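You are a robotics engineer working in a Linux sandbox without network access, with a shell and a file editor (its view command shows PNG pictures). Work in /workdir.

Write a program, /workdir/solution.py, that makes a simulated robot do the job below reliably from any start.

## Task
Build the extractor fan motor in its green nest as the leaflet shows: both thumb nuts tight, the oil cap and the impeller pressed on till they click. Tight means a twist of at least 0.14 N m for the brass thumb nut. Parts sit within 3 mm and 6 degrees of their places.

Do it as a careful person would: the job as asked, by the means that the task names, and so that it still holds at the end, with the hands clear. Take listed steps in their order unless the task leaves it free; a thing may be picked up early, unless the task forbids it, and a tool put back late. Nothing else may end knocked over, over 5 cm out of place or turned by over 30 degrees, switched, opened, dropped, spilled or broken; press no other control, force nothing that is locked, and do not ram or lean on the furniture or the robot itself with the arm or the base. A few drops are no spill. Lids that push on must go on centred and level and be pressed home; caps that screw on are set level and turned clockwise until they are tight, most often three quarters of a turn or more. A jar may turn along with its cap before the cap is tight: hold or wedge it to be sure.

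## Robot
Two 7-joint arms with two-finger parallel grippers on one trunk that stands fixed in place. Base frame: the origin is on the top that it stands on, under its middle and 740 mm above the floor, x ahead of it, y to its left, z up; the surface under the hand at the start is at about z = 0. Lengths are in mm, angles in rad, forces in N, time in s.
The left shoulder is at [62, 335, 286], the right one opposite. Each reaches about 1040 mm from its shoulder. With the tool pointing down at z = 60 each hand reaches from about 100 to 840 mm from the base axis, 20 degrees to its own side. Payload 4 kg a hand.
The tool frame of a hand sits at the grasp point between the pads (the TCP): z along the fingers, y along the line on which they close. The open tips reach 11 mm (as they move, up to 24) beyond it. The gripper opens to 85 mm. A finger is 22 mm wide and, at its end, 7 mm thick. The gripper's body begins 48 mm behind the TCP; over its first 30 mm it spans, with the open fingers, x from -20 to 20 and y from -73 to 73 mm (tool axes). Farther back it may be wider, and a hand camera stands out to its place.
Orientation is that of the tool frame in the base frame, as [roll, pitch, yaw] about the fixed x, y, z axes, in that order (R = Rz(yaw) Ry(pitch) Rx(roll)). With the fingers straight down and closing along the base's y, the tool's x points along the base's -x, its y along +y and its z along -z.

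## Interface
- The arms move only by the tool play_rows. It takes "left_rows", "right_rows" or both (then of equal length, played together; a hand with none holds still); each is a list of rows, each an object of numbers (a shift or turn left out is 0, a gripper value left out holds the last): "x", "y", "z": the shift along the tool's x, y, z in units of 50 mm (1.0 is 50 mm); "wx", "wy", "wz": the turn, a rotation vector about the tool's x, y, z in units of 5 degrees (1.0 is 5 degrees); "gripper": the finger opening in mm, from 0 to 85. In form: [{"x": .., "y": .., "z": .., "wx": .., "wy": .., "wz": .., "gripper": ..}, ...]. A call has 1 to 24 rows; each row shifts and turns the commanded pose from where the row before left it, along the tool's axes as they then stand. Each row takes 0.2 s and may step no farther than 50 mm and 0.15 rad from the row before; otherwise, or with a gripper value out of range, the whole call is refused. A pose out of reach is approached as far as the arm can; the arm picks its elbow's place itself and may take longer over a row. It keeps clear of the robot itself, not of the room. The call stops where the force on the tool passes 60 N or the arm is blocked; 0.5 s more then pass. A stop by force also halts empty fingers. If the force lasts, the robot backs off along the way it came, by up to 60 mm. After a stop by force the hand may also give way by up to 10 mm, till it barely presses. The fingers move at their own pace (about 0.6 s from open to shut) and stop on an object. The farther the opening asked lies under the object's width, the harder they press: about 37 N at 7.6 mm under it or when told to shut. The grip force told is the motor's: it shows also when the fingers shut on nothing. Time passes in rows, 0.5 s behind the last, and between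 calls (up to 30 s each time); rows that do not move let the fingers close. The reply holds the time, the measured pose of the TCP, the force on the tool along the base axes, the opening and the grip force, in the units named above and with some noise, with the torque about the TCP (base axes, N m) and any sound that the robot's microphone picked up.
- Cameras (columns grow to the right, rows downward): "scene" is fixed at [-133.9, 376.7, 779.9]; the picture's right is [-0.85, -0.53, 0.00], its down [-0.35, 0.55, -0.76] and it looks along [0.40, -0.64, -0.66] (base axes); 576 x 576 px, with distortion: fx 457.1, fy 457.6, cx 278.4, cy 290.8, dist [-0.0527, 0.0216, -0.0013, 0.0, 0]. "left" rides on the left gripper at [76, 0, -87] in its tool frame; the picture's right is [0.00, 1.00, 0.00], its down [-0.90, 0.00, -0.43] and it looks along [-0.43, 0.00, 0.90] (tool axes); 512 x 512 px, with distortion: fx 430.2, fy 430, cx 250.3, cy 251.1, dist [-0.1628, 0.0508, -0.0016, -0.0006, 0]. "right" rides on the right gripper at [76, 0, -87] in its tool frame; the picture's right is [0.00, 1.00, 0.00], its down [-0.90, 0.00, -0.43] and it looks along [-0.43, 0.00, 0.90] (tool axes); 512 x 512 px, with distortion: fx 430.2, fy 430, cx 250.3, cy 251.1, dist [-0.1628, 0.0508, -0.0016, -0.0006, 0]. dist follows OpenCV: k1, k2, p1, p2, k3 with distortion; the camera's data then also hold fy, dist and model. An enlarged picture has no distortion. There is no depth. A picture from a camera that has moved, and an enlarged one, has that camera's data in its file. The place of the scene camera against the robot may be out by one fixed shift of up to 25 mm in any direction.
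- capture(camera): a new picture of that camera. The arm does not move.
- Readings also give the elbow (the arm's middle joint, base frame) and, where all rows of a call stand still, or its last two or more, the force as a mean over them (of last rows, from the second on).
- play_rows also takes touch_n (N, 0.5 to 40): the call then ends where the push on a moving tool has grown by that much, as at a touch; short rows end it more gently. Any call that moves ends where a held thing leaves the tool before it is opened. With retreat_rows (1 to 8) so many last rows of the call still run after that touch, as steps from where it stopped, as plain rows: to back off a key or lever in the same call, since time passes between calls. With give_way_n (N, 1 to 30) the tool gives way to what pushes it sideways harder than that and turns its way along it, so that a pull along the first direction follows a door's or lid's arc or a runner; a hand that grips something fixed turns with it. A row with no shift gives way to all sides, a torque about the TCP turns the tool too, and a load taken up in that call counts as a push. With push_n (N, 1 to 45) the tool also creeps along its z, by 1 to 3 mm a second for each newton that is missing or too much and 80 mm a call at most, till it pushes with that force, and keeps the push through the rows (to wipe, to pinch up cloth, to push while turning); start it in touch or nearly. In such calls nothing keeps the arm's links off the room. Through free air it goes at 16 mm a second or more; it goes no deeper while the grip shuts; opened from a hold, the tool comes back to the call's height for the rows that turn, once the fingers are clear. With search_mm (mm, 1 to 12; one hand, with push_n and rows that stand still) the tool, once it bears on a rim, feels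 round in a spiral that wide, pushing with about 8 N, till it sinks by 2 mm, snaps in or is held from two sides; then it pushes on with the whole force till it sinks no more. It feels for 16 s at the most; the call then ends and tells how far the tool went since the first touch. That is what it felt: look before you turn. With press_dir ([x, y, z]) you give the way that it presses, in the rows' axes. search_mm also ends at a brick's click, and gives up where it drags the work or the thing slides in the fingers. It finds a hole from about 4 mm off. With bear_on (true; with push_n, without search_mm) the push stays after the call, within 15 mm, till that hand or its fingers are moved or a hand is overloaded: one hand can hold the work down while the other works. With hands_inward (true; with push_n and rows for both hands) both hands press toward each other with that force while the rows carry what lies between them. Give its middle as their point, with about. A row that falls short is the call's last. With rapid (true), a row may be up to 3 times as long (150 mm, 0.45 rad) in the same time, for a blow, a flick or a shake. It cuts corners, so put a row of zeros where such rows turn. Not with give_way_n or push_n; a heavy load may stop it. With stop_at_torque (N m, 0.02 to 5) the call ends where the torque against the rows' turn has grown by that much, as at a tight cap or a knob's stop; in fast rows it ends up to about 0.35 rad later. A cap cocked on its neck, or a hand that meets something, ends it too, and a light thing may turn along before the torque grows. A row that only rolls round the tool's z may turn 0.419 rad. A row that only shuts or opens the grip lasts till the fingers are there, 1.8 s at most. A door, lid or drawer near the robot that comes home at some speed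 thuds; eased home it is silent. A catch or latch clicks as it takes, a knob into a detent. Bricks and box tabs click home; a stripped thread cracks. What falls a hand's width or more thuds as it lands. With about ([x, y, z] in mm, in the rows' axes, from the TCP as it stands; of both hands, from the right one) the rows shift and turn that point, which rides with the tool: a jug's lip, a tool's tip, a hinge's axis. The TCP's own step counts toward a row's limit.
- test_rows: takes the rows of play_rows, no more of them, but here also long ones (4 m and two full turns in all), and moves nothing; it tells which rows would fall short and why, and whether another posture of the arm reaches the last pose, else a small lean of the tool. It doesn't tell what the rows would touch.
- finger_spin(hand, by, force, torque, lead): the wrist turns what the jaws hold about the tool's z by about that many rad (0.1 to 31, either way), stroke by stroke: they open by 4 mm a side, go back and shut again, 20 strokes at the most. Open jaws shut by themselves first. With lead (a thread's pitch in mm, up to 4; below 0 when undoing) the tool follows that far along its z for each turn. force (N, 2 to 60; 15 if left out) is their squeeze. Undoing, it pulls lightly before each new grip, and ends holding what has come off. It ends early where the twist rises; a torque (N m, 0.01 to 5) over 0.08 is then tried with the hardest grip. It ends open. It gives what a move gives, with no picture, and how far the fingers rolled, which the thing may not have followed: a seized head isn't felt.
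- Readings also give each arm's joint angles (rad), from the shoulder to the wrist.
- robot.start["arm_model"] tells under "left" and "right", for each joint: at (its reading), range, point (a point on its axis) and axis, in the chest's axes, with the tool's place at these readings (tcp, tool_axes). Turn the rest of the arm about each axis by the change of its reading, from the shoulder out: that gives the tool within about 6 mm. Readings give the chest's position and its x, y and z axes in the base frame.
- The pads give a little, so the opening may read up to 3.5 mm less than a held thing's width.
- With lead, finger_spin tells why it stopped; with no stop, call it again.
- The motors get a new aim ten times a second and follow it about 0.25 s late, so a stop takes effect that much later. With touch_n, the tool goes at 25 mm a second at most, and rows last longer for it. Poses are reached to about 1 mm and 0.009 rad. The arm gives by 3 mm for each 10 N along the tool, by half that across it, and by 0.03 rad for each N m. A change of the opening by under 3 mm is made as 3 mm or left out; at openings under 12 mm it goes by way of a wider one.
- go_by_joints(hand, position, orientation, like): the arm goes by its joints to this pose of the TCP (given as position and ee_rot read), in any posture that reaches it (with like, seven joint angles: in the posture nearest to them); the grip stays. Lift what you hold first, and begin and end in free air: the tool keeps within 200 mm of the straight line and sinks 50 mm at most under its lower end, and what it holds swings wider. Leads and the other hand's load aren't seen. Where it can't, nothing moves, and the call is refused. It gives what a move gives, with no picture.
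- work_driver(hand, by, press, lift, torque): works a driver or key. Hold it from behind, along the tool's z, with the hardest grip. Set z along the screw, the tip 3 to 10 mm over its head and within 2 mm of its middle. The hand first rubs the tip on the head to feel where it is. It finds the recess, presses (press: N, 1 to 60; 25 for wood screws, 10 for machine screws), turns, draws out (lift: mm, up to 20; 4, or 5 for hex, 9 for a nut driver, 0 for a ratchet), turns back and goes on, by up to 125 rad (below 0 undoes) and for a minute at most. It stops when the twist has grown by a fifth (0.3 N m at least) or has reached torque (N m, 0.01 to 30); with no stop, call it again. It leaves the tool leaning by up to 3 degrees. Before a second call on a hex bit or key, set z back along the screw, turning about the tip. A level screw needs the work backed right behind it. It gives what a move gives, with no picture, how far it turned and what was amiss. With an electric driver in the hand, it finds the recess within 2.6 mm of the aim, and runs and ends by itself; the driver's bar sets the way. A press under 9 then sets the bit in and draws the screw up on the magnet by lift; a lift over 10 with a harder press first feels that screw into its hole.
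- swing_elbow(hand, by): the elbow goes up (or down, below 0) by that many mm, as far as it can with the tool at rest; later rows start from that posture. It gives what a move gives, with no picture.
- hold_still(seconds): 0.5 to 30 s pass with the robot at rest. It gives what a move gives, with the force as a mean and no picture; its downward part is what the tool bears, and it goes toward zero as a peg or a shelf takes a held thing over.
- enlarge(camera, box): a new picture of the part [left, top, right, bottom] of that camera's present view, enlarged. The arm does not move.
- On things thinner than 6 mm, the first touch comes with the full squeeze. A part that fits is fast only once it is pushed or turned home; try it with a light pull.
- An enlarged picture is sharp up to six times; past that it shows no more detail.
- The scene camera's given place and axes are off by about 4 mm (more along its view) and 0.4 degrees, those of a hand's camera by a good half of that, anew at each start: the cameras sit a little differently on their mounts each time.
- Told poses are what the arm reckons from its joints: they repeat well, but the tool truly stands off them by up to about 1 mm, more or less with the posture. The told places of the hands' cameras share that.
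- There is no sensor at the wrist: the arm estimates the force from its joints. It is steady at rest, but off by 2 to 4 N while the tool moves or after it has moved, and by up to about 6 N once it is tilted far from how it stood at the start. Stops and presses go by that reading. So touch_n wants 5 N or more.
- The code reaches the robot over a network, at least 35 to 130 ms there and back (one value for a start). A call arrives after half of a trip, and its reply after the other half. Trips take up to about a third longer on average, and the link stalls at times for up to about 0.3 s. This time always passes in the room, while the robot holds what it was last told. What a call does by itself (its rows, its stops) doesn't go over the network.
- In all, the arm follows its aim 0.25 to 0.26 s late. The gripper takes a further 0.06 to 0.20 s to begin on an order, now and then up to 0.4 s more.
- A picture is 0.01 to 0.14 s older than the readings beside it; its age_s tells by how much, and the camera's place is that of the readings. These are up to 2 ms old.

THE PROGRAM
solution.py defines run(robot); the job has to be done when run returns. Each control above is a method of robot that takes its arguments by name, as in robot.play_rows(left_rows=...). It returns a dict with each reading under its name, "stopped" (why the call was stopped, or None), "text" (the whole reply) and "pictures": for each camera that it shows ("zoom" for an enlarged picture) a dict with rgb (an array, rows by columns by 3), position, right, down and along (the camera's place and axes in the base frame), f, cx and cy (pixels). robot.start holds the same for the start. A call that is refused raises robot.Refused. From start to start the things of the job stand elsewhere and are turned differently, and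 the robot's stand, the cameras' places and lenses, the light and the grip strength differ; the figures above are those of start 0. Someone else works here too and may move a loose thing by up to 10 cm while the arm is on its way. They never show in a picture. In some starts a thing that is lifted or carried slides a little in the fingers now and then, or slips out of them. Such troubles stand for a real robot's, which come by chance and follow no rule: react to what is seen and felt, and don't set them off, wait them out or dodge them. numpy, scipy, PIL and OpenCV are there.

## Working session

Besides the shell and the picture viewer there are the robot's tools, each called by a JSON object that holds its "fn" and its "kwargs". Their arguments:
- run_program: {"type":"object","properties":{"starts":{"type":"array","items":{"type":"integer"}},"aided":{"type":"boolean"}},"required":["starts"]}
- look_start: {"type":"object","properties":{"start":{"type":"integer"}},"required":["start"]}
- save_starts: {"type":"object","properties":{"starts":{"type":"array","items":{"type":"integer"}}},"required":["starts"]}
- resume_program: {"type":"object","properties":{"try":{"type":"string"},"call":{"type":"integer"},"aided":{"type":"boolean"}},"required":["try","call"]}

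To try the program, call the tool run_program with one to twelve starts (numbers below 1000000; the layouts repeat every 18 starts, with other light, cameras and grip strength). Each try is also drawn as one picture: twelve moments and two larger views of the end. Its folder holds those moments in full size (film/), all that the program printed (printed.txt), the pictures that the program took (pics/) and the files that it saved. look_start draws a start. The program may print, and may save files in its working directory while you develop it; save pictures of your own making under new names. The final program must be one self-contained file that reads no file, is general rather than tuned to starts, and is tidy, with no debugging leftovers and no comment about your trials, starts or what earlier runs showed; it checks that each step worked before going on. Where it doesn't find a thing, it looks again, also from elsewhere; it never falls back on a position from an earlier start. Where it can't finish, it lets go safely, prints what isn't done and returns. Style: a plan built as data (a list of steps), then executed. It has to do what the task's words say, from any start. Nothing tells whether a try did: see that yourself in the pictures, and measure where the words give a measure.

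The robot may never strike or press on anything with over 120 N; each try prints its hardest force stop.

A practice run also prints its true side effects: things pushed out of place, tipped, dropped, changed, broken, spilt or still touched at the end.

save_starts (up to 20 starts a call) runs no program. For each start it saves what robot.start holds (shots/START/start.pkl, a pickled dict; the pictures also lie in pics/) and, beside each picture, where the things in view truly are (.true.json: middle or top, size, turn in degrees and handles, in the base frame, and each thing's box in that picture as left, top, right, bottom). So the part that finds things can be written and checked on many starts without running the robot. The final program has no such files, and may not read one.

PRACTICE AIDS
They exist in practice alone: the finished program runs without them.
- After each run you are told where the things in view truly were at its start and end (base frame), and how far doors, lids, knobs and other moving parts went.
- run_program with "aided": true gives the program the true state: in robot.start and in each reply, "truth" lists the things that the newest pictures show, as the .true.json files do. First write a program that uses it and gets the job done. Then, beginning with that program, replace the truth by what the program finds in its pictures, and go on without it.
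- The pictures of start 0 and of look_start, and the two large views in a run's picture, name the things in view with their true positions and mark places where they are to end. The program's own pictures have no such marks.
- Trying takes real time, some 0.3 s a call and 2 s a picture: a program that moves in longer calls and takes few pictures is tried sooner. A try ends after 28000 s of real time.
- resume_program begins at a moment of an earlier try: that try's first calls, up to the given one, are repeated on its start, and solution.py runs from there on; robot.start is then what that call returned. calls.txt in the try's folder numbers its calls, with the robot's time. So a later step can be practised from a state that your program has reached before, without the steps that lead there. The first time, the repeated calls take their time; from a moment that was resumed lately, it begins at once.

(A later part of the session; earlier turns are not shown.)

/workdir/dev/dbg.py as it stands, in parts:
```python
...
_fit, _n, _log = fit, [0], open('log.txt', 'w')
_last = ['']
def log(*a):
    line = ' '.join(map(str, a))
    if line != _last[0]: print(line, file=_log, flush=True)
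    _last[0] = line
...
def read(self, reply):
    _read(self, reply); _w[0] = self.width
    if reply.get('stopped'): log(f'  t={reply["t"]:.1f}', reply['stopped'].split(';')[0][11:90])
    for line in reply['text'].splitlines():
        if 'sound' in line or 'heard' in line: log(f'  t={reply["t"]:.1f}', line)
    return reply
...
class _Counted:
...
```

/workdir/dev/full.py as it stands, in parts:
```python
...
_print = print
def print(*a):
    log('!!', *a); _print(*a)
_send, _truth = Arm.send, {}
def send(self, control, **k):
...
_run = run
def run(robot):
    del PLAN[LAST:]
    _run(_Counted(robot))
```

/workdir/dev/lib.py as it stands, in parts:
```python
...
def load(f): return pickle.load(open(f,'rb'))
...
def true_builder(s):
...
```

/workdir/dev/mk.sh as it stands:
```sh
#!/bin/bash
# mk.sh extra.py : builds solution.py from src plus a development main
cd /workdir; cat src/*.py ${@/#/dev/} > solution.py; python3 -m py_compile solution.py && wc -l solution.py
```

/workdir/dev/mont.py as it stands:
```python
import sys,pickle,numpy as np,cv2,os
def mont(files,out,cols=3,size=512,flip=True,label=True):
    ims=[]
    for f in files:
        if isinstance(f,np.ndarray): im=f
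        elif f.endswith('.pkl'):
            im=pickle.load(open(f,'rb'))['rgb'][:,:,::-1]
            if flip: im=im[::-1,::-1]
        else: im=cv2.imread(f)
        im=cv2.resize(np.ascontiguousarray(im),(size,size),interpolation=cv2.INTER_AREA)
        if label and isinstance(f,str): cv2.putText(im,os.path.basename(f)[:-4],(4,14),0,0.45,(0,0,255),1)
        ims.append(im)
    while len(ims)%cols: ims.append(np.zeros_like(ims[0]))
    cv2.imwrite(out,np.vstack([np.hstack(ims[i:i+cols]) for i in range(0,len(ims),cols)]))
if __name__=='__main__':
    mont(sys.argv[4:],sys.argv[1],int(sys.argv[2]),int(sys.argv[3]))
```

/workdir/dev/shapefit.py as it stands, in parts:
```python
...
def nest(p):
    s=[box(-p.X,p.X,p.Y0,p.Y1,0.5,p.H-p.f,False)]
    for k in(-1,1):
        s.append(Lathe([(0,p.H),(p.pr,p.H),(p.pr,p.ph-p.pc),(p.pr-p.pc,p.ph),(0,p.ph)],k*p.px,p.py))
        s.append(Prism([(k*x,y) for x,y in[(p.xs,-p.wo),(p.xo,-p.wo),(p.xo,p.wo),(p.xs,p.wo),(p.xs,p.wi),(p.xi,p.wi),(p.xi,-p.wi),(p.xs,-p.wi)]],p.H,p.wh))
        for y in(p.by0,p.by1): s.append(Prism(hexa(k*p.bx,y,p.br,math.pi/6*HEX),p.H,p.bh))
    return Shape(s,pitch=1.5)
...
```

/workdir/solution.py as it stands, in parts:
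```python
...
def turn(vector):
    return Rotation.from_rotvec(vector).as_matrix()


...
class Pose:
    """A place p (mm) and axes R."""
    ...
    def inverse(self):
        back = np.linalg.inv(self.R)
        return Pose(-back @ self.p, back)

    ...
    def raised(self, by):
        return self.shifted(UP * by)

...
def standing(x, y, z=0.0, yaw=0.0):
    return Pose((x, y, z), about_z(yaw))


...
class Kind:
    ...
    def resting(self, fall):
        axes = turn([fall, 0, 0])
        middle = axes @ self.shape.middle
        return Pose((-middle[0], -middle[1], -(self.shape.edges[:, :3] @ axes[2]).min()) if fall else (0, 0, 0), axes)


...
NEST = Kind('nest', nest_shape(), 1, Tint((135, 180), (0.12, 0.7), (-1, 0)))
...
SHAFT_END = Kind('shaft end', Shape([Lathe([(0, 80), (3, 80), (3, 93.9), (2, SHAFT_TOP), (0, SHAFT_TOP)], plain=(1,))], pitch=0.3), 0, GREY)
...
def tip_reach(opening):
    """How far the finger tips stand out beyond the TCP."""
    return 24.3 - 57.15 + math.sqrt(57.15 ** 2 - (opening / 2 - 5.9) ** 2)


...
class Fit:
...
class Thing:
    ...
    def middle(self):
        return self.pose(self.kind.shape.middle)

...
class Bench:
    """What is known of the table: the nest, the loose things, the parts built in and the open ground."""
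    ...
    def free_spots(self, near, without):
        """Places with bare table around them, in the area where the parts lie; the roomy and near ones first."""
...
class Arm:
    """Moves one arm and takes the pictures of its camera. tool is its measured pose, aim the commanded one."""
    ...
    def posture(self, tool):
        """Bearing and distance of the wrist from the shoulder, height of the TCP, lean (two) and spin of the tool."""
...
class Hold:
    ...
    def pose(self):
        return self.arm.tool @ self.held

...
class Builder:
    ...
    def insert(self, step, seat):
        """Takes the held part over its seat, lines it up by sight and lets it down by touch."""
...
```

{"fn": "run_program", "kwargs": {"starts": [18,19,23,28,29,34], "aided": true}}

```text
start 18: the program crashed; ended at 0 s after 0 calls; force stops 0; side effects: none; picture: runs/027_start18/film.png
truly, at the start (base frame, mm): studded bracket middle [230.0, 68.0, 36.0], turned 180.0 degrees; bronze bush middle [345.0, 81.0, 9.0], turned 72.0 degrees; stator core middle [280.0, -47.0, 8.0], turned -59.0 degrees; field coil middle [50.0, -159.0, 17.0], turned 110.0 degrees; small cage rotor middle [499.0, -333.0, 48.0], turned -114.0 degrees; shaft spacer middle [344.0, -300.0, 5.0], turned 107.0 degrees; bridge bracket middle [170.0, -193.0, 14.0], turned 86.0 degrees; bronze bush middle [178.0, -66.0, 9.0], turned 2.0 degrees; felt oil ring middle [380.0, -33.0, 4.0], turned 169.0 degrees; brass thumb nut middle [268.0, -268.0, 10.0], turned 167.0 degrees; brass thumb nut middle [432.0, -258.0, 10.0], turned 50.0 degrees; oil cap middle [236.0, -223.0, 10.0], turned -115.0 degrees; impeller middle [464.0, 6.0, 12.0], turned -167.0 degrees; rotor block middle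 [470.0, -105.0, 10.0], turned -90.0 degrees; extractor motor leaflet middle [642.0, -124.0, 133.0], turned -93.0 degrees; yellow duster middle [471.0, -728.0, 21.0], its own corners [[562.0, -642.0, 1.0], [478.0, -707.0, 2.0], [535.0, -848.0, 1.0], [363.0, -685.0, 1.0]], 25% lying open
truly, at the end (base frame, mm): studded bracket middle [230.0, 68.0, 36.0], turned 180.0 degrees; bronze bush middle [345.0, 81.0, 9.0], turned 72.0 degrees; stator core middle [280.0, -47.0, 8.0], turned -59.0 degrees; field coil middle [50.0, -159.0, 17.0], turned 110.0 degrees; small cage rotor middle [499.0, -333.0, 48.0], turned -114.0 degrees; shaft spacer middle [344.0, -300.0, 5.0], turned 107.0 degrees; bridge bracket middle [170.0, -193.0, 14.0], turned 86.0 degrees; bronze bush middle [178.0, -66.0, 9.0], turned 2.0 degrees; felt oil ring middle [380.0, -33.0, 4.0], turned 169.0 degrees; brass thumb nut middle [268.0, -268.0, 10.0], turned 167.0 degrees; brass thumb nut middle [432.0, -258.0, 10.0], turned 50.0 degrees; oil cap middle [236.0, -223.0, 10.0], turned -115.0 degrees; impeller middle [464.0, 6.0, 12.0], turned -167.0 degrees; rotor block middle [470.0, -105.0, 10.0], turned -90.0 degrees; extractor motor leaflet middle [642.0, -124.0, 133.0], turned -93.0 degrees; yellow duster middle [471.0, -728.0, 21.0], its own corners [[562.0, -642.0, 1.0], [478.0, -707.0, 2.0], [535.0, -848.0, 1.0], [363.0, -685.0, 1.0]], 25% lying open
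Traceback (most recent call last):
  File "solution.py", line 1810, in run
    _run(_Counted(robot))
    ~~~~^^^^^^^^^^^^^^^^^
  File "solution.py", line 1674, in run
    builder.prepare()
    ~~~~~~~~~~~~~~~^^
  File "solution.py", line 1732, in g
    log(f'{name} {what[0] if what else ""}{more} [{t-_t0:.0f}s]')
    ~~~^^^^^^^^^^^^^^^^^^^^^^^^^^^^^^^^^^^^^^^^^^^^^^^^^^^^^^^^^^
  File "solution.py", line 1690, in log
    if line != _last[0]: print(line, file=_log, flush=True)
                         ~~~~~^^^^^^^^^^^^^^^^^^^^^^^^^^^^^
TypeError: print() got an unexpected keyword argument 'file'

start 19: the program crashed; ended at 0 s after 0 calls; force stops 0; side effects: none; picture: runs/027_start19/film.png
truly, at the start (base frame, mm): studded bracket middle [116.0, -162.0, 36.0], turned -87.0 degrees; bronze bush middle [373.0, 75.0, 9.0], turned 66.0 degrees; stator core middle [140.0, 11.0, 8.0], turned 77.0 degrees; field coil middle [257.0, 56.0, 17.0], turned -13.0 degrees; small cage rotor middle [325.0, 40.0, 48.0], turned 34.0 degrees; bridge bracket middle [259.0, -140.0, 14.0], turned -110.0 degrees; bronze bush middle [165.0, -200.0, 9.0], turned 96.0 degrees; felt oil ring middle [134.0, -310.0, 4.0], turned 72.0 degrees; brass thumb nut middle [227.0, -229.0, 10.0], turned 35.0 degrees; brass thumb nut middle [185.0, -251.0, 10.0], turned 153.0 degrees; oil cap middle [268.0, -20.0, 10.0], turned 164.0 degrees; impeller middle [420.0, -303.0, 12.0], turned -54.0 degrees; extractor motor leaflet middle [618.0, -159.0, 133.0], turned -92.0 degrees; rotor block middle [470.0, -105.0, 10.0], turned -90.0 degrees; yellow duster middle [471.0, -728.0, 21.0], its own corners [[562.0, -643.0, 1.0], [478.0, -707.0, 2.0], [534.0, -849.0, 1.0],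 [363.0, -685.0, 1.0]], 25% lying open; chrome trim ring middle [515.0, 210.0, 5.0], turned -90.0 degrees
truly, at the end (base frame, mm): studded bracket middle [116.0, -162.0, 36.0], turned -87.0 degrees; bronze bush middle [373.0, 75.0, 9.0], turned 66.0 degrees; stator core middle [140.0, 11.0, 8.0], turned 77.0 degrees; field coil middle [257.0, 56.0, 17.0], turned -13.0 degrees; small cage rotor middle [325.0, 40.0, 48.0], turned 34.0 degrees; bridge bracket middle [259.0, -140.0, 14.0], turned -110.0 degrees; bronze bush middle [165.0, -200.0, 9.0], turned 96.0 degrees; felt oil ring middle [134.0, -310.0, 4.0], turned 72.0 degrees; brass thumb nut middle [227.0, -229.0, 10.0], turned 35.0 degrees; brass thumb nut middle [185.0, -251.0, 10.0], turned 153.0 degrees; oil cap middle [268.0, -20.0, 10.0], turned 164.0 degrees; impeller middle [420.0, -303.0, 12.0], turned -54.0 degrees; extractor motor leaflet middle [618.0, -159.0, 133.0], turned -92.0 degrees; rotor block middle [470.0, -105.0, 10.0], turned -90.0 degrees; yellow duster middle [471.0, -728.0, 21.0], its own corners [[562.0, -643.0, 1.0], [478.0, -707.0, 2.0], [534.0, -849.0, 1.0], [363.0, -685.0, 1.0]], 25% lying open; chrome trim ring middle [515.0, 210.0, 5.0], turned -90.0 degrees
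Traceback (most recent call last):
  File "solution.py", line 1810, in run
    _run(_Counted(robot))
    ~~~~^^^^^^^^^^^^^^^^^
  File "solution.py", line 1674, in run
    builder.prepare()
    ~~~~~~~~~~~~~~~^^
  File "solution.py", line 1732, in g
    log(f'{name} {what[0] if what else ""}{more} [{t-_t0:.0f}s]')
    ~~~^^^^^^^^^^^^^^^^^^^^^^^^^^^^^^^^^^^^^^^^^^^^^^^^^^^^^^^^^^
  File "solution.py", line 1690, in log
    if line != _last[0]: print(line, file=_log, flush=True)
                         ~~~~~^^^^^^^^^^^^^^^^^^^^^^^^^^^^^
TypeError: print() got an unexpected keyword argument 'file'

start 23: the program crashed; ended at 0 s after 0 calls; force stops 0; side effects: none; picture: runs/027_start23/film.png
truly, at the start (base frame, mm): studded bracket middle [277.0, -209.0, 36.0], turned 66.0 degrees; bronze bush middle [485.0, -297.0, 9.0], turned 93.0 degrees; stator core middle [201.0, -428.0, 8.0], turned -131.0 degrees; field coil middle [354.0, -246.0, 17.0], turned 9.0 degrees; small cage rotor middle [340.0, -510.0, 48.0], turned -70.0 degrees; shaft spacer middle [417.0, -278.0, 5.0], turned -59.0 degrees; bridge bracket middle [331.0, -569.0, 14.0], turned 10.0 degrees; bronze bush middle [286.0, -350.0, 9.0], turned -16.0 degrees; felt oil ring middle [188.0, -577.0, 4.0], turned -129.0 degrees; brass thumb nut middle [465.0, -483.0, 10.0], turned -21.0 degrees; brass thumb nut middle [100.0, -572.0, 10.0], turned 144.0 degrees; oil cap middle [107.0, -470.0, 10.0], turned 80.0 degrees; impeller middle [513.0, -495.0, 12.0], turned -91.0 degrees; domed wire guard middle [405.0, -23.0, 30.0], turned -90.0 degrees; chrome trim ring middle [565.0, -40.0, 5.0], turned -90.0 degrees; small fan motor middle [561.0, 70.0, 60.0], turned -90.0 degrees
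truly, at the end (base frame, mm): studded bracket middle [277.0, -209.0, 36.0], turned 66.0 degrees; bronze bush middle [485.0, -297.0, 9.0], turned 93.0 degrees; stator core middle [201.0, -428.0, 8.0], turned -131.0 degrees; field coil middle [354.0, -246.0, 17.0], turned 9.0 degrees; small cage rotor middle [340.0, -510.0, 48.0], turned -70.0 degrees; shaft spacer middle [417.0, -278.0, 5.0], turned -59.0 degrees; bridge bracket middle [331.0, -569.0, 14.0], turned 10.0 degrees; bronze bush middle [286.0, -350.0, 9.0], turned -16.0 degrees; felt oil ring middle [188.0, -577.0, 4.0], turned -129.0 degrees; brass thumb nut middle [465.0, -483.0, 10.0], turned -21.0 degrees; brass thumb nut middle [100.0, -572.0, 10.0], turned 144.0 degrees; oil cap middle [107.0, -470.0, 10.0], turned 80.0 degrees; impeller middle [513.0, -495.0, 12.0], turned -91.0 degrees; domed wire guard middle [405.0, -23.0, 30.0], turned -90.0 degrees; chrome trim ring middle [565.0, -40.0, 5.0], turned -90.0 degrees; small fan motor middle [561.0, 70.0, 60.0], turned -90.0 degrees
Traceback (most recent call last):
  File "solution.py", line 1810, in run
    _run(_Counted(robot))
    ~~~~^^^^^^^^^^^^^^^^^
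  File "solution.py", line 1674, in run
    builder.prepare()
    ~~~~~~~~~~~~~~~^^
  File "solution.py", line 1732, in g
    log(f'{name} {what[0] if what else ""}{more} [{t-_t0:.0f}s]')
    ~~~^^^^^^^^^^^^^^^^^^^^^^^^^^^^^^^^^^^^^^^^^^^^^^^^^^^^^^^^^^
  File "solution.py", line 1690, in log
    if line != _last[0]: print(line, file=_log, flush=True)
                         ~~~~~^^^^^^^^^^^^^^^^^^^^^^^^^^^^^
TypeError: print() got an unexpected keyword argument 'file'

start 28: the program crashed; ended at 0 s after 0 calls; force stops 0; side effects: none; picture: runs/027_start28/film.png
truly, at the start (base frame, mm): studded bracket middle [206.0, -378.0, 36.0], turned -143.0 degrees; bronze bush middle [259.0, -567.0, 9.0], turned -14.0 degrees; stator core middle [438.0, -591.0, 8.0], turned 159.0 degrees; field coil middle [416.0, -360.0, 17.0], turned 121.0 degrees; small cage rotor middle [323.0, -365.0, 48.0], turned 5.0 degrees; shaft spacer middle [246.0, -618.0, 5.0], turned 117.0 degrees; bridge bracket middle [45.0, -639.0, 14.0], turned 118.0 degrees; bronze bush middle [210.0, -293.0, 9.0], turned -36.0 degrees; felt oil ring middle [97.0, -547.0, 4.0], turned -23.0 degrees; brass thumb nut middle [511.0, -716.0, 10.0], turned -89.0 degrees; brass thumb nut middle [210.0, -536.0, 10.0], turned 109.0 degrees; oil cap middle [222.0, -714.0, 10.0], turned 141.0 degrees; impeller middle [419.0, -710.0, 12.0], turned -105.0 degrees; cabin fan leaflet middle [679.0, 55.0, 133.0], turned -90.0 degrees; small fan motor middle [511.0, -80.0, 60.0], turned -90.0 degrees; motor shell middle [511.0, 35.0, 20.0], turned -90.0 degrees
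truly, at the end (base frame, mm): studded bracket middle [206.0, -378.0, 36.0], turned -143.0 degrees; bronze bush middle [259.0, -567.0, 9.0], turned -14.0 degrees; stator core middle [438.0, -591.0, 8.0], turned 159.0 degrees; field coil middle [416.0, -360.0, 17.0], turned 121.0 degrees; small cage rotor middle [323.0, -365.0, 48.0], turned 5.0 degrees; shaft spacer middle [246.0, -618.0, 5.0], turned 117.0 degrees; bridge bracket middle [45.0, -639.0, 14.0], turned 118.0 degrees; bronze bush middle [210.0, -293.0, 9.0], turned -36.0 degrees; felt oil ring middle [97.0, -547.0, 4.0], turned -23.0 degrees; brass thumb nut middle [511.0, -716.0, 10.0], turned -89.0 degrees; brass thumb nut middle [210.0, -536.0, 10.0], turned 109.0 degrees; oil cap middle [222.0, -714.0, 10.0], turned 141.0 degrees; impeller middle [419.0, -710.0, 12.0], turned -105.0 degrees; cabin fan leaflet middle [679.0, 55.0, 133.0], turned -90.0 degrees; small fan motor middle [511.0, -80.0, 60.0], turned -90.0 degrees; motor shell middle [511.0, 35.0, 20.0], turned -90.0 degrees
Traceback (most recent call last):
  File "solution.py", line 1810, in run
    _run(_Counted(robot))
    ~~~~^^^^^^^^^^^^^^^^^
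  File "solution.py", line 1674, in run
    builder.prepare()
    ~~~~~~~~~~~~~~~^^
  File "solution.py", line 1732, in g
    log(f'{name} {what[0] if what else ""}{more} [{t-_t0:.0f}s]')
    ~~~^^^^^^^^^^^^^^^^^^^^^^^^^^^^^^^^^^^^^^^^^^^^^^^^^^^^^^^^^^
  File "solution.py", line 1690, in log
    if line != _last[0]: print(line, file=_log, flush=True)
                         ~~~~~^^^^^^^^^^^^^^^^^^^^^^^^^^^^^
TypeError: print() got an unexpected keyword argument 'file'

start 29: the program crashed; ended at 0 s after 0 calls; force stops 0; side effects: none; picture: runs/027_start29/film.png
truly, at the start (base frame, mm): studded bracket middle [94.0, -226.0, 36.0], turned -51.0 degrees; bronze bush middle [435.0, -236.0, 9.0], turned 114.0 degrees; stator core middle [214.0, -188.0, 8.0], turned -20.0 degrees; field coil middle [327.0, -126.0, 17.0], turned 96.0 degrees; small cage rotor middle [501.0, -551.0, 48.0], turned 34.0 degrees; shaft spacer middle [380.0, -213.0, 5.0], turned -120.0 degrees; bridge bracket middle [178.0, -314.0, 14.0], turned -177.0 degrees; bronze bush middle [218.0, -552.0, 9.0], turned -3.0 degrees; felt oil ring middle [255.0, -316.0, 4.0], turned -36.0 degrees; brass thumb nut middle [257.0, -450.0, 10.0], turned 50.0 degrees; brass thumb nut middle [376.0, -559.0, 10.0], turned 26.0 degrees; oil cap middle [311.0, -192.0, 10.0], turned -68.0 degrees; impeller middle [479.0, -436.0, 12.0], turned -71.0 degrees; domed wire guard middle [355.0, 27.0, 30.0], turned -90.0 degrees; chrome trim ring middle [515.0, 10.0, 5.0], turned -90.0 degrees; small fan motor middle [511.0, 120.0, 60.0], turned -90.0 degrees
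truly, at the end (base frame, mm): studded bracket middle [94.0, -226.0, 36.0], turned -51.0 degrees; bronze bush middle [435.0, -236.0, 9.0], turned 114.0 degrees; stator core middle [214.0, -188.0, 8.0], turned -20.0 degrees; field coil middle [327.0, -126.0, 17.0], turned 96.0 degrees; small cage rotor middle [501.0, -551.0, 48.0], turned 34.0 degrees; shaft spacer middle [380.0, -213.0, 5.0], turned -120.0 degrees; bridge bracket middle [178.0, -314.0, 14.0], turned -177.0 degrees; bronze bush middle [218.0, -552.0, 9.0], turned -3.0 degrees; felt oil ring middle [255.0, -316.0, 4.0], turned -36.0 degrees; brass thumb nut middle [257.0, -450.0, 10.0], turned 50.0 degrees; brass thumb nut middle [376.0, -559.0, 10.0], turned 26.0 degrees; oil cap middle [311.0, -192.0, 10.0], turned -68.0 degrees; impeller middle [479.0, -436.0, 12.0], turned -71.0 degrees; domed wire guard middle [355.0, 27.0, 30.0], turned -90.0 degrees; chrome trim ring middle [515.0, 10.0, 5.0], turned -90.0 degrees; small fan motor middle [511.0, 120.0, 60.0], turned -90.0 degrees
Traceback (most recent call last):
  File "solution.py", line 1810, in run
    _run(_Counted(robot))
    ~~~~^^^^^^^^^^^^^^^^^
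  File "solution.py", line 1674, in run
    builder.prepare()
    ~~~~~~~~~~~~~~~^^
  File "solution.py", line 1732, in g
    log(f'{name} {what[0] if what else ""}{more} [{t-_t0:.0f}s]')
    ~~~^^^^^^^^^^^^^^^^^^^^^^^^^^^^^^^^^^^^^^^^^^^^^^^^^^^^^^^^^^
  File "solution.py", line 1690, in log
    if line != _last[0]: print(line, file=_log, flush=True)
                         ~~~~~^^^^^^^^^^^^^^^^^^^^^^^^^^^^^
TypeError: print() got an unexpected keyword argument 'file'

start 34: the program crashed; ended at 0 s after 0 calls; force stops 0; side effects: none; picture: runs/027_start34/film.png
truly, at the start (base frame, mm): studded bracket middle [302.0, -135.0, 36.0], turned -134.0 degrees; bronze bush middle [484.0, -199.0, 9.0], turned -94.0 degrees; stator core middle [171.0, -276.0, 8.0], turned -102.0 degrees; field coil middle [297.0, -270.0, 17.0], turned -4.0 degrees; small cage rotor middle [409.0, -491.0, 48.0], turned 56.0 degrees; shaft spacer middle [226.0, -78.0, 5.0], turned 119.0 degrees; bridge bracket middle [292.0, -421.0, 14.0], turned 101.0 degrees; bronze bush middle [551.0, -329.0, 9.0], turned -56.0 degrees; felt oil ring middle [413.0, -177.0, 4.0], turned 45.0 degrees; brass thumb nut middle [307.0, -518.0, 10.0], turned 161.0 degrees; brass thumb nut middle [439.0, -380.0, 11.0], turned 167.0 degrees; oil cap middle [232.0, -355.0, 10.0], turned -155.0 degrees; impeller middle [527.0, -423.0, 12.0], turned -132.0 degrees; chrome trim ring middle [565.0, 60.0, 5.0], turned -90.0 degrees; domed wire guard middle [405.0, 77.0, 30.0], turned -90.0 degrees; rotor block middle [520.0, -255.0, 10.0], turned -90.0 degrees
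truly, at the end (base frame, mm): studded bracket middle [302.0, -135.0, 36.0], turned -134.0 degrees; bronze bush middle [484.0, -199.0, 9.0], turned -94.0 degrees; stator core middle [171.0, -276.0, 8.0], turned -102.0 degrees; field coil middle [297.0, -270.0, 17.0], turned -4.0 degrees; small cage rotor middle [409.0, -491.0, 48.0], turned 56.0 degrees; shaft spacer middle [226.0, -78.0, 5.0], turned 119.0 degrees; bridge bracket middle [292.0, -421.0, 14.0], turned 101.0 degrees; bronze bush middle [551.0, -329.0, 9.0], turned -56.0 degrees; felt oil ring middle [413.0, -177.0, 4.0], turned 45.0 degrees; brass thumb nut middle [307.0, -518.0, 10.0], turned 161.0 degrees; brass thumb nut middle [439.0, -380.0, 11.0], turned 167.0 degrees; oil cap middle [232.0, -355.0, 10.0], turned -155.0 degrees; impeller middle [527.0, -423.0, 12.0], turned -132.0 degrees; chrome trim ring middle [565.0, 60.0, 5.0], turned -90.0 degrees; domed wire guard middle [405.0, 77.0, 30.0], turned -90.0 degrees; rotor block middle [520.0, -255.0, 10.0], turned -90.0 degrees
Traceback (most recent call last):
  File "solution.py", line 1810, in run
    _run(_Counted(robot))
    ~~~~^^^^^^^^^^^^^^^^^
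  File "solution.py", line 1674, in run
    builder.prepare()
    ~~~~~~~~~~~~~~~^^
  File "solution.py", line 1732, in g
    log(f'{name} {what[0] if what else ""}{more} [{t-_t0:.0f}s]')
    ~~~^^^^^^^^^^^^^^^^^^^^^^^^^^^^^^^^^^^^^^^^^^^^^^^^^^^^^^^^^^
  File "solution.py", line 1690, in log
    if line != _last[0]: print(line, file=_log, flush=True)
                         ~~~~~^^^^^^^^^^^^^^^^^^^^^^^^^^^^^
TypeError: print() got an unexpected keyword argument 'file'
```

```bash
cd /workdir && python3 - <<'E'
def sub(p,a,b):
    s=open(p).read(); assert a in s,(p,a); open(p,'w').write(s.replace(a,b,1))
sub('dev/dbg.py',"if line != _last[0]: print(line, file=_log, flush=True)","if line != _last[0]: _log.write(line + '\\n'); _log.flush()")
sub('dev/full.py',"    _run(_Counted(robot))","""    try: _run(_Counted(robot))
    except Exception:
        import traceback; log(traceback.format_exc()); _print('CRASH')""")
sub('dev/full.py',"log('!!', *a); _print(*a)","log('!!', *a)\n    if str(a[0]).startswith(('Stopped', 'Not')): _print(str(a[0])[:90])")
E
cat > dev/smoke.py <<'E'
"""Runs solution.py against a kinematic mock whose vision is faked: catches Python errors in the logic. smoke.py LAYOUT SEED [DROP]"""
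import sys,os,runpy,types
sys.path.insert(0,'/workdir/dev'); import lib
from lib import np,Rotation,turn,load,math
os.makedirs('/workdir/tmp/smoke',exist_ok=True); os.chdir('/workdir/tmp/smoke')
G=types.ModuleType('sol'); sys.modules['sol']=G; exec(compile(open('/workdir/solution.py').read(),'solution.py','exec'),G.__dict__)
s=int(sys.argv[1]); rng=np.random.default_rng(int(sys.argv[2])); DROP=float(sys.argv[3]) if len(sys.argv)>3 else 0.0
T=lib.true_builder(s).bench; K={k.name:k for k in G.KINDS}; B=[None]; world=[G.Thing(K[t.kind.name],G.Pose(t.pose.p,t.pose.R)) for t in T.loose]
class R:
    class Refused(Exception): pass
    def __init__(r):
        r.start=load(f'/workdir/shots/{s%18}/start.pkl'); r.s={k:v for k,v in r.start.items() if k not in('pictures','arm_model')}; r.held=None; r.s['text']=''
    def tool(r,h): return G.Pose(r.s[h+'_position'],Rotation.from_euler('xyz',r.s[h+'_ee_rot']).as_matrix())
    def play_rows(r,left_rows=None,right_rows=None,**o):
        h,rows=('left',left_rows) if left_rows else ('right',right_rows); P=r.tool(h); out={'stopped':None}; assert 1<=len(rows)<=24
        for w in rows:
            d=np.array([w.get(k,0) for k in 'xyz'])*50; q=np.radians([5*w.get(k,0) for k in('wx','wy','wz')]); assert np.linalg.norm(d)<=50.01 and np.linalg.norm(q)<(.419 if not q[:2].any() and not d.any() else .15)
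            P=P@G.Pose(d,turn(q))
            if r.held: r.held[0].pose=P@r.held[1]
            if 'gripper' in w:
                g=w['gripper']; r.held=None; r.s[h+'_grip_width']=g
                for t in world:
                    for gr in t.kind.grips:
                        if np.linalg.norm(P.inverse()(t.pose(gr.point))-[0,0,G.tip_reach(gr.width)-gr.bite])<9 and g<gr.width-1 and (gr.across is None or abs(P.R[:,1]@t.pose.R@gr.across)>.9): r.held=(t,P.inverse()@t.pose); r.s[h+'_grip_width']=gr.width-.3; r.g=g
            if r.held and not o and np.linalg.norm(d)>1 and rng.random()<DROP:
                t=r.held[0]; t.pose=G.standing(*(t.middle[:2] if np.linalg.norm((t.middle-T.nest.middle)[:2])>110 else B[0].bench.free_spots(t.middle,None)[0][:2]),0,rng.uniform(0,6))@t.kind.resting(rng.choice([0,*t.kind.falls])*(t.kind is not G.IMPELLER)); r.held=None; r.s[h+'_grip_width']=r.g; out['stopped']='            the held thing left'; break
        if 'touch_n' in o and r.held: P=P.raised(3 if r.held[0].pose.p[2]>5 else 1); r.held[0].pose=P@r.held[1]
        if o.get('push_n',0)>(15 if rng.random()<.5 else 20): out['heard']='snap'
        r.s[h+'_position']=list(P.p); r.s[h+'_ee_rot']=list(Rotation.from_matrix(P.R).as_euler('xyz'))
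        if B[0]: a=[a for a in B[0].arms if a.side==h][0]; j=list(r.s[h+'_joint angles']); j[2]=0; j[6]=-a.outward*a.posture(P)[5]; r.s[h+'_joint angles']=j
        return {**r.s,**out}
    def enlarge(r,camera,box):
        c=r.tool(camera)@lib.CAM0; return {'pictures':{'zoom':dict(rgb=np.zeros((512,512,3),np.uint8),position=c.p,right=c.R[:,0],down=c.R[:,1],along=c.R[:,2],f=430,cx=256,cy=256)}}
    def hold_still(r,seconds): return dict(r.s)
    def swing_elbow(r,hand,by): return dict(r.s)
    def finger_spin(r,hand,**k): return {**r.s,'stopped':'            the twist rose'}
def fit(bodies,pose,views,*a,**k):
    shape=bodies if isinstance(bodies,G.Shape) else bodies[0][0]
    if shape in(G.NEST.shape,G.SHAFT_END.shape) or not any(shape is k.shape for k in G.KINDS) or not isinstance(bodies,G.Shape) and len(bodies)>1: return G.Fit(pose,.8)
    near=[t for t in world if t.kind.shape is shape and np.linalg.norm(t.middle-pose(shape.middle))<10]
    return G.Fit(pose,.8 if near else .1)
def update(self,views):
    self.nest=self.nest or G.Thing(G.NEST,G.Pose(T.nest.pose.p,T.nest.pose.R)); self.open,self.heaps,self.used=T.open,T.heaps,T.used
    self.loose=[G.Thing(t.kind,t.pose) for t in world if t.middle[2]<12 or np.linalg.norm((t.middle-T.nest.middle)[:2])>60]
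G.fit=fit; G.Bench.update=update; G.Thing.has_its_colour=lambda *a:True; G.Arm.calibrate=lambda s:None
init=G.Builder.__init__
def __init__(self,robot): init(self,robot); B[0]=self
G.Builder.__init__=__init__
if 'checkpoint' in G.__dict__: G.checkpoint=lambda *a:None
if 'LAST' in G.__dict__: G.LAST=13
if os.path.exists('/workdir/dev/smoke_more.py'): exec(open('/workdir/dev/smoke_more.py').read())
G.run(R())
if os.path.exists('log.txt'): os.system('grep -A14 "Traceback" log.txt | tail -14; grep "!!" log.txt | cut -c1-110 | tail -8')
E
dev/mk.sh dbg.py full.py; timeout 550 python3 dev/smoke.py 0 1 0.02
```

```text
1813 solution.py
!! field coil: the hands cannot get at the field coil
!! field coil: the hands cannot get at the field coil
!! field coil: the hands cannot get at the field coil
!! field coil: the hands cannot get at the field coil
!! field coil: the hands cannot get at the field coil
!! field coil: the hands cannot get at the field coil
!! Stopped: the field coil could not be built in.
!! Not built in: field coil, rotor, spacer, bridge bracket, first thumb nut, second thumb nut, upper bush, fel
Stopped: the field coil could not be built in.
Not built in: field coil, rotor, spacer, bridge bracket, first thumb nut, second thumb nut
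```

```bash
cd /workdir && (timeout 280 python3 dev/smoke.py 14 1 0.015; timeout 280 python3 dev/smoke.py 16 2 0.01) 2>&1 | cut -c1-150
```

```text
!! upper bush: the hands cannot get at the bronze bush
!! upper bush: the hands cannot get at the bronze bush
!! upper bush: the hands cannot get at the bronze bush
!! upper bush: the hands cannot get at the bronze bush
!! upper bush: the hands cannot get at the bronze bush
!! upper bush: the hands cannot get at the bronze bush
!! Stopped: the upper bush could not be built in.
!! Not built in: upper bush, felt ring, oil cap, impeller.
Stopped: the upper bush could not be built in.
Not built in: upper bush, felt ring, oil cap, impeller.
!! stator core: the right arm was stopped:             the held thing left
!! The motor is built.
```

{"fn": "run_program", "kwargs": {"starts": [18,19,23,28,29,34], "aided": true}}

```text
start 18: the program ran to its end; ended at 287 s after 218 calls; force stops 0; side effects: none; picture: runs/028_start18/film.png
truly, at the start (base frame, mm): studded bracket middle [230.0, 68.0, 36.0], turned 180.0 degrees; bronze bush middle [345.0, 81.0, 9.0], turned 72.0 degrees; stator core middle [280.0, -47.0, 8.0], turned -59.0 degrees; field coil middle [50.0, -159.0, 17.0], turned 110.0 degrees; small cage rotor middle [499.0, -333.0, 48.0], turned -114.0 degrees; shaft spacer middle [344.0, -300.0, 5.0], turned 107.0 degrees; bridge bracket middle [170.0, -193.0, 14.0], turned 86.0 degrees; bronze bush middle [178.0, -66.0, 9.0], turned 2.0 degrees; felt oil ring middle [380.0, -33.0, 4.0], turned 169.0 degrees; brass thumb nut middle [268.0, -268.0, 10.0], turned 167.0 degrees; brass thumb nut middle [432.0, -258.0, 10.0], turned 50.0 degrees; oil cap middle [236.0, -223.0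, 10.0], turned -115.0 degrees; impeller middle [464.0, 6.0, 12.0], turned -167.0 degrees; rotor block middle [470.0, -105.0, 10.0], turned -90.0 degrees; extractor motor leaflet middle [642.0, -124.0, 133.0], turned -93.0 degrees; yellow duster middle [471.0, -728.0, 21.0], its own corners [[562.0, -642.0, 1.0], [478.0, -707.0, 2.0], [535.0, -848.0, 1.0], [363.0, -685.0, 1.0]], 25% lying open
truly, at the end (base frame, mm): studded bracket middle [325.0, -155.0, 46.0], turned -90.0 degrees; bronze bush middle [357.0, -66.0, 8.0], turned 110.0 degrees; stator core middle [337.0, -155.0, 44.0], turned -90.0 degrees; field coil middle [50.0, -159.0, 17.0], turned 110.0 degrees; small cage rotor middle [499.0, -333.0, 48.0], turned -114.0 degrees; shaft spacer middle [344.0, -300.0, 5.0], turned 107.0 degrees; bridge bracket middle [170.0, -193.0, 14.0], turned 86.0 degrees; felt oil ring middle [380.0, -33.0, 4.0], turned 169.0 degrees; brass thumb nut middle [268.0, -268.0, 10.0], turned 167.0 degrees; brass thumb nut middle [432.0, -258.0, 10.0], turned 50.0 degrees; oil cap middle [236.0, -223.0, 10.0], turned -115.0 degrees; impeller middle [464.0, 6.0, 12.0], turned -167.0 degrees; domed wire guard middle [355.0, 227.0, 30.0], turned -90.0 degrees; push-on retainer middle [200.0, 338.0, 8.0], turned -90.0 degrees; cabin fan leaflet middle [679.0, 455.0, 133.0], turned -90.0 degrees; chrome trim ring middle [515.0, 210.0, 5.0], turned -90.0 degrees
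Stopped: the field coil could not be built in.
Not built in: field coil, rotor, spacer, bridge bracket.

start 19: the program ran to its end; ended at 335 s after 240 calls; force stops 0; side effects: none; picture: runs/028_start19/film.png
truly, at the start (base frame, mm): studded bracket middle [116.0, -162.0, 36.0], turned -87.0 degrees; bronze bush middle [373.0, 75.0, 9.0], turned 66.0 degrees; stator core middle [140.0, 11.0, 8.0], turned 77.0 degrees; field coil middle [257.0, 56.0, 17.0], turned -13.0 degrees; small cage rotor middle [325.0, 40.0, 48.0], turned 34.0 degrees; bridge bracket middle [259.0, -140.0, 14.0], turned -110.0 degrees; bronze bush middle [165.0, -200.0, 9.0], turned 96.0 degrees; felt oil ring middle [134.0, -310.0, 4.0], turned 72.0 degrees; brass thumb nut middle [227.0, -229.0, 10.0], turned 35.0 degrees; brass thumb nut middle [185.0, -251.0, 10.0], turned 153.0 degrees; oil cap middle [268.0, -20.0, 10.0], turned 164.0 degrees; impeller middle [420.0, -303.0, 12.0], turned -54.0 degrees; extractor motor leaflet middle [618.0, -159.0, 133.0], turned -92.0 degrees; rotor block middle [470.0, -105.0, 10.0], turned -90.0 degrees; yellow duster middle [471.0, -728.0, 21.0], its own corners [[562.0, -643.0, 1.0], [478.0, -707.0, 2.0], [534.0, -849.0, 1.0], [363.0, -685.0, 1.0]], 25% lying open; chrome trim ring middle [515.0, 210.0, 5.0], turned -90.0 degrees
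truly, at the end (base frame, mm): studded bracket middle [325.0, -155.0, 46.0], turned -90.0 degrees; bronze bush middle [325.0, -155.0, 22.0], turned 85.0 degrees; stator core middle [337.0, -156.0, 44.0], turned -90.0 degrees; field coil middle [366.0, -156.0, 46.0], turned -90.0 degrees; small cage rotor middle [325.0, -155.0, 64.0], turned -20.0 degrees; shaft spacer middle [325.0, -155.0, 60.0], turned 139.0 degrees; bridge bracket middle [325.0, -155.0, 66.0], turned -91.0 degrees; bronze bush middle [165.0, -200.0, 9.0], turned 96.0 degrees; felt oil ring middle [134.0, -310.0, 4.0], turned 72.0 degrees; brass thumb nut middle [227.0, -229.0, 10.0], turned 35.0 degrees; brass thumb nut middle [185.0, -251.0, 10.0], turned 153.0 degrees; oil cap middle [268.0, -20.0, 10.0], turned 164.0 degrees; impeller middle [420.0, -303.0, 12.0], turned -54.0 degrees; domed wire guard middle [355.0, 227.0, 30.0], turned -90.0 degrees; push-on retainer middle [200.0, 291.0, 8.0], turned -90.0 degrees; push-on retainer middle [200.0, 244.0, 8.0], turned -90.0 degrees

start 23: the program ran to its end; ended at 247 s after 202 calls; force stops 0; side effects: none; picture: runs/028_start23/film.png
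truly, at the start (base frame, mm): studded bracket middle [277.0, -209.0, 36.0], turned 66.0 degrees; bronze bush middle [485.0, -297.0, 9.0], turned 93.0 degrees; stator core middle [201.0, -428.0, 8.0], turned -131.0 degrees; field coil middle [354.0, -246.0, 17.0], turned 9.0 degrees; small cage rotor middle [340.0, -510.0, 48.0], turned -70.0 degrees; shaft spacer middle [417.0, -278.0, 5.0], turned -59.0 degrees; bridge bracket middle [331.0, -569.0, 14.0], turned 10.0 degrees; bronze bush middle [286.0, -350.0, 9.0], turned -16.0 degrees; felt oil ring middle [188.0, -577.0, 4.0], turned -129.0 degrees; brass thumb nut middle [465.0, -483.0, 10.0], turned -21.0 degrees; brass thumb nut middle [100.0, -572.0, 10.0], turned 144.0 degrees; oil cap middle [107.0, -470.0, 10.0], turned 80.0 degrees; impeller middle [513.0, -495.0, 12.0], turned -91.0 degrees; domed wire guard middle [405.0, -23.0, 30.0], turned -90.0 degrees; chrome trim ring middle [565.0, -40.0, 5.0], turned -90.0 degrees; small fan motor middle [561.0, 70.0, 60.0], turned -90.0 degrees
truly, at the end (base frame, mm): studded bracket middle [375.0, -405.0, 46.0], turned 90.0 degrees; bronze bush middle [376.0, -405.0, 22.0], turned 90.0 degrees; stator core middle [388.0, -404.0, 44.0], turned -90.0 degrees; field coil middle [417.0, -404.0, 46.0], turned -90.0 degrees; small cage rotor middle [376.0, -405.0, 64.0], turned -41.0 degrees; shaft spacer middle [376.0, -405.0, 60.0], turned -67.0 degrees; bridge bracket middle [375.0, -404.0, 66.0], turned -90.0 degrees; bronze bush middle [286.0, -350.0, 9.0], turned -16.0 degrees; felt oil ring middle [188.0, -577.0, 4.0], turned -129.0 degrees; brass thumb nut middle [465.0, -483.0, 10.0], turned -21.0 degrees; brass thumb nut middle [100.0, -572.0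, 10.0], turned 144.0 degrees; oil cap middle [107.0, -470.0, 10.0], turned 80.0 degrees; impeller middle [513.0, -495.0, 12.0], turned -91.0 degrees; dished wire guard middle [405.0, 433.0, 27.0], turned -90.0 degrees; propeller hub middle [250.0, 345.0, 7.0], turned -90.0 degrees; steel clamp disc middle [250.0, 265.0, 6.0], turned -90.0 degrees

start 28: the program ran to its end; ended at 8 s after 3 calls; force stops 0; side effects: none; picture: runs/028_start28/film.png
truly, at the start (base frame, mm): studded bracket middle [206.0, -378.0, 36.0], turned -143.0 degrees; bronze bush middle [259.0, -567.0, 9.0], turned -14.0 degrees; stator core middle [438.0, -591.0, 8.0], turned 159.0 degrees; field coil middle [416.0, -360.0, 17.0], turned 121.0 degrees; small cage rotor middle [323.0, -365.0, 48.0], turned 5.0 degrees; shaft spacer middle [246.0, -618.0, 5.0], turned 117.0 degrees; bridge bracket middle [45.0, -639.0, 14.0], turned 118.0 degrees; bronze bush middle [210.0, -293.0, 9.0], turned -36.0 degrees; felt oil ring middle [97.0, -547.0, 4.0], turned -23.0 degrees; brass thumb nut middle [511.0, -716.0, 10.0], turned -89.0 degrees; brass thumb nut middle [210.0, -536.0, 10.0], turned 109.0 degrees; oil cap middle [222.0, -714.0, 10.0], turned 141.0 degrees; impeller middle [419.0, -710.0, 12.0], turned -105.0 degrees; cabin fan leaflet middle [679.0, 55.0, 133.0], turned -90.0 degrees; small fan motor middle [511.0, -80.0, 60.0], turned -90.0 degrees; motor shell middle [511.0, 35.0, 20.0], turned -90.0 degrees
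truly, at the end (base frame, mm): studded bracket middle [206.0, -378.0, 36.0], turned -143.0 degrees; bronze bush middle [259.0, -567.0, 9.0], turned -14.0 degrees; stator core middle [438.0, -591.0, 8.0], turned 159.0 degrees; field coil middle [416.0, -360.0, 17.0], turned 121.0 degrees; small cage rotor middle [323.0, -365.0, 48.0], turned 5.0 degrees; shaft spacer middle [246.0, -618.0, 5.0], turned 117.0 degrees; bridge bracket middle [45.0, -639.0, 14.0], turned 118.0 degrees; bronze bush middle [210.0, -293.0, 9.0], turned -36.0 degrees; felt oil ring middle [97.0, -547.0, 4.0], turned -23.0 degrees; brass thumb nut middle [511.0, -716.0, 10.0], turned -89.0 degrees; brass thumb nut middle [210.0, -536.0, 10.0], turned 109.0 degrees; oil cap middle [222.0, -714.0, 10.0], turned 141.0 degrees; impeller middle [419.0, -710.0, 12.0], turned -105.0 degrees; dished wire guard middle [355.0, 283.0, 27.0], turned -90.0 degrees; propeller vane middle [524.0, 255.0, 18.0], turned 0.0 degrees; vane rack middle [513.0, 255.0, 10.0], turned -90.0 degrees
Stopped: the left arm fell short of its aim.
Not built in: studded bracket, lower bush, stator core, field coil, rotor, spacer, bridge

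start 29: the program ran to its end; ended at 313 s after 221 calls; force stops 0; side effects: none; picture: runs/028_start29/film.png
truly, at the start (base frame, mm): studded bracket middle [94.0, -226.0, 36.0], turned -51.0 degrees; bronze bush middle [435.0, -236.0, 9.0], turned 114.0 degrees; stator core middle [214.0, -188.0, 8.0], turned -20.0 degrees; field coil middle [327.0, -126.0, 17.0], turned 96.0 degrees; small cage rotor middle [501.0, -551.0, 48.0], turned 34.0 degrees; shaft spacer middle [380.0, -213.0, 5.0], turned -120.0 degrees; bridge bracket middle [178.0, -314.0, 14.0], turned -177.0 degrees; bronze bush middle [218.0, -552.0, 9.0], turned -3.0 degrees; felt oil ring middle [255.0, -316.0, 4.0], turned -36.0 degrees; brass thumb nut middle [257.0, -450.0, 10.0], turned 50.0 degrees; brass thumb nut middle [376.0, -559.0, 10.0], turned 26.0 degrees; oil cap middle [311.0, -192.0, 10.0], turned -68.0 degrees; impeller middle [479.0, -436.0, 12.0], turned -71.0 degrees; domed wire guard middle [355.0, 27.0, 30.0], turned -90.0 degrees; chrome trim ring middle [515.0, 10.0, 5.0], turned -90.0 degrees; small fan motor middle [511.0, 120.0, 60.0], turned -90.0 degrees
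truly, at the end (base frame, mm): studded bracket middle [325.0, -354.0, 46.0], turned -90.0 degrees; bronze bush middle [326.0, -354.0, 22.0], turned 45.0 degrees; stator core middle [338.0, -354.0, 44.0], turned -90.0 degrees; field coil middle [367.0, -354.0, 46.0], turned -90.0 degrees; small cage rotor middle [326.0, -354.0, 64.0], turned 66.0 degrees; shaft spacer middle [326.0, -353.0, 60.0], turned -132.0 degrees; bridge bracket middle [325.0, -354.0, 66.0], turned -90.0 degrees; bronze bush middle [218.0, -552.0, 9.0], turned -3.0 degrees; felt oil ring middle [255.0, -316.0, 4.0], turned -36.0 degrees; brass thumb nut middle [257.0, -450.0, 10.0], turned 50.0 degrees; brass thumb nut middle [376.0, -559.0, 10.0], turned 26.0 degrees; oil cap middle [311.0, -192.0, 10.0], turned -68.0 degrees; impeller middle [479.0, -436.0, 12.0], turned -71.0 degrees; motor shell middle [511.0, 235.0, 20.0], turned -90.0 degrees; cabin fan leaflet middle [679.0, 255.0, 133.0], turned -90.0 degrees

start 34: the program ran to its end; ended at 273 s after 221 calls; force stops 0; side effects: none; picture: runs/028_start34/film.png
truly, at the start (base frame, mm): studded bracket middle [302.0, -135.0, 36.0], turned -134.0 degrees; bronze bush middle [484.0, -199.0, 9.0], turned -94.0 degrees; stator core middle [171.0, -276.0, 8.0], turned -102.0 degrees; field coil middle [297.0, -270.0, 17.0], turned -4.0 degrees; small cage rotor middle [409.0, -491.0, 48.0], turned 56.0 degrees; shaft spacer middle [226.0, -78.0, 5.0], turned 119.0 degrees; bridge bracket middle [292.0, -421.0, 14.0], turned 101.0 degrees; bronze bush middle [551.0, -329.0, 9.0], turned -56.0 degrees; felt oil ring middle [413.0, -177.0, 4.0], turned 45.0 degrees; brass thumb nut middle [307.0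, -518.0, 10.0], turned 161.0 degrees; brass thumb nut middle [439.0, -380.0, 11.0], turned 167.0 degrees; oil cap middle [232.0, -355.0, 10.0], turned -155.0 degrees; impeller middle [527.0, -423.0, 12.0], turned -132.0 degrees; chrome trim ring middle [565.0, 60.0, 5.0], turned -90.0 degrees; domed wire guard middle [405.0, 77.0, 30.0], turned -90.0 degrees; rotor block middle [520.0, -255.0, 10.0], turned -90.0 degrees
truly, at the end (base frame, mm): studded bracket middle [375.0, -304.0, 46.0], turned -90.0 degrees; bronze bush middle [484.0, -199.0, 9.0], turned -94.0 degrees; stator core middle [388.0, -305.0, 44.0], turned -90.0 degrees; field coil middle [416.0, -305.0, 46.0], turned -90.0 degrees; small cage rotor middle [375.0, -305.0, 64.0], turned 86.0 degrees; shaft spacer middle [375.0, -305.0, 60.0], turned 55.0 degrees; bridge bracket middle [375.0, -304.0, 66.0], turned 89.0 degrees; bronze bush middle [375.0, -305.0, 22.0], turned 10.0 degrees; felt oil ring middle [413.0, -177.0, 4.0], turned 45.0 degrees; brass thumb nut middle [307.0, -518.0, 10.0], turned 161.0 degrees; brass thumb nut middle [439.0, -380.0, 11.0], turned 167.0 degrees; oil cap middle [232.0, -355.0, 10.0], turned -155.0 degrees; impeller middle [527.0, -423.0, 12.0], turned -132.0 degrees; small fan motor middle [561.0, 170.0, 60.0], turned -90.0 degrees; domed wire guard middle [405.0, 77.0, 30.0], turned -90.0 degrees
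```

```bash
cd /workdir; ls -l --time-style=full-iso runs/028_*/film.png | awk '{print $7,$9}'; cat > dev/ev.sh <<'E'
#!/bin/bash
# ev.sh RUN : the events of each start of a run
for d in /workdir/runs/$1_start*; do echo "== ${d##*_}: $(grep 'grip force' $d/log.txt | tail -1) $(grep -o '\[[0-9]*s\]' $d/log.txt | tail -1)"; grep -E '^!!|truth|hand at|in place|update: new \[|Error|heard: [^s]' $d/log.txt | uniq | cut -c1-${2:-170} | awk '!s[$0]++'; done
E
chmod +x dev/ev.sh; dev/ev.sh 028
```

```text
00:00:00.000000000 runs/028_start18/film.png
00:00:00.000000000 runs/028_start19/film.png
00:00:00.000000000 runs/028_start23/film.png
00:00:00.000000000 runs/028_start28/film.png
00:00:00.000000000 runs/028_start29/film.png
00:00:00.000000000 runs/028_start34/film.png
== start18:    grip force 28.2 [308s]
  t=88.3 heard: thud
!! lower bush: the right arm was stopped: stopped in row 13 (right hand): the held thing left the tool; the commanded pose is now the measured one
   hand at [342.3 -96.7 136.1]
  update: new [] gone [] missing ['bronze bush']
   in place 0.13 [0.58 0.28 1.88]
   truth {('bronze bush', 357.0, -66.0, 8.0, 70), ('bronze bush', 178.0, -66.0, 9.0, 0)}
!! lower bush: the bronze bush is no longer where it was
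   hand at [179.1 -67.3  84.4]
  update: new [('bronze bush', [234.0, -111.0, 9.0], 0)] gone [] missing ['bronze bush']
   in place 0.13 [-0.55 -0.16 -0.28]
   truth {('bronze bush', 357.0, -66.0, 8.0, 70), ('bronze bush', 234.0, -111.0, 9.0, 0)}
!! field coil: the field coil is no longer where it was
   hand at [  87.3 -146.    89.6]
  update: new [('field coil', [51.0, -160.0, 17.0], 0)] gone [] missing ['bronze bush']
   truth {('field coil', 50.0, -159.0, 17.0, 0)}
   hand at [  88.  -147.3   87.6]
   hand at [  87.1 -145.9   87.6]
   hand at [  88.  -147.2   88.3]
   hand at [  87.  -146.7   88.1]
   hand at [  87.  -147.2   87.7]
   hand at [  87.2 -146.4   87.7]
!! Stopped: the field coil could not be built in.
!! Not built in: field coil, rotor, spacer, bridge bracket.
== start19:    grip force 36.7 [353s]
!! stator core: the left arm was stopped: stopped in row 5 (left hand): the held thing left the tool; the commanded pose is now the measured one
   hand at [151.7   7.3  50.7]
  update: new [('stator core', [139.0, 10.0, 8.0], 0)] gone [] missing []
   truth {('stator core', 140.0, 12.0, 8.0, 0)}
!! The motor is built.
== start23:    grip force 40.6 [312s]
!! The motor is built.
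== start28:  [0s]
!! Stopped: the left arm fell short of its aim.
!! Not built in: studded bracket, lower bush, stator core, field coil, rotor, spacer, bridge bracket.
== start29:    grip force 44.4 [330s]
!! The motor is built.
== start34:    grip force 28.6 [329s]
!! The motor is built.
```

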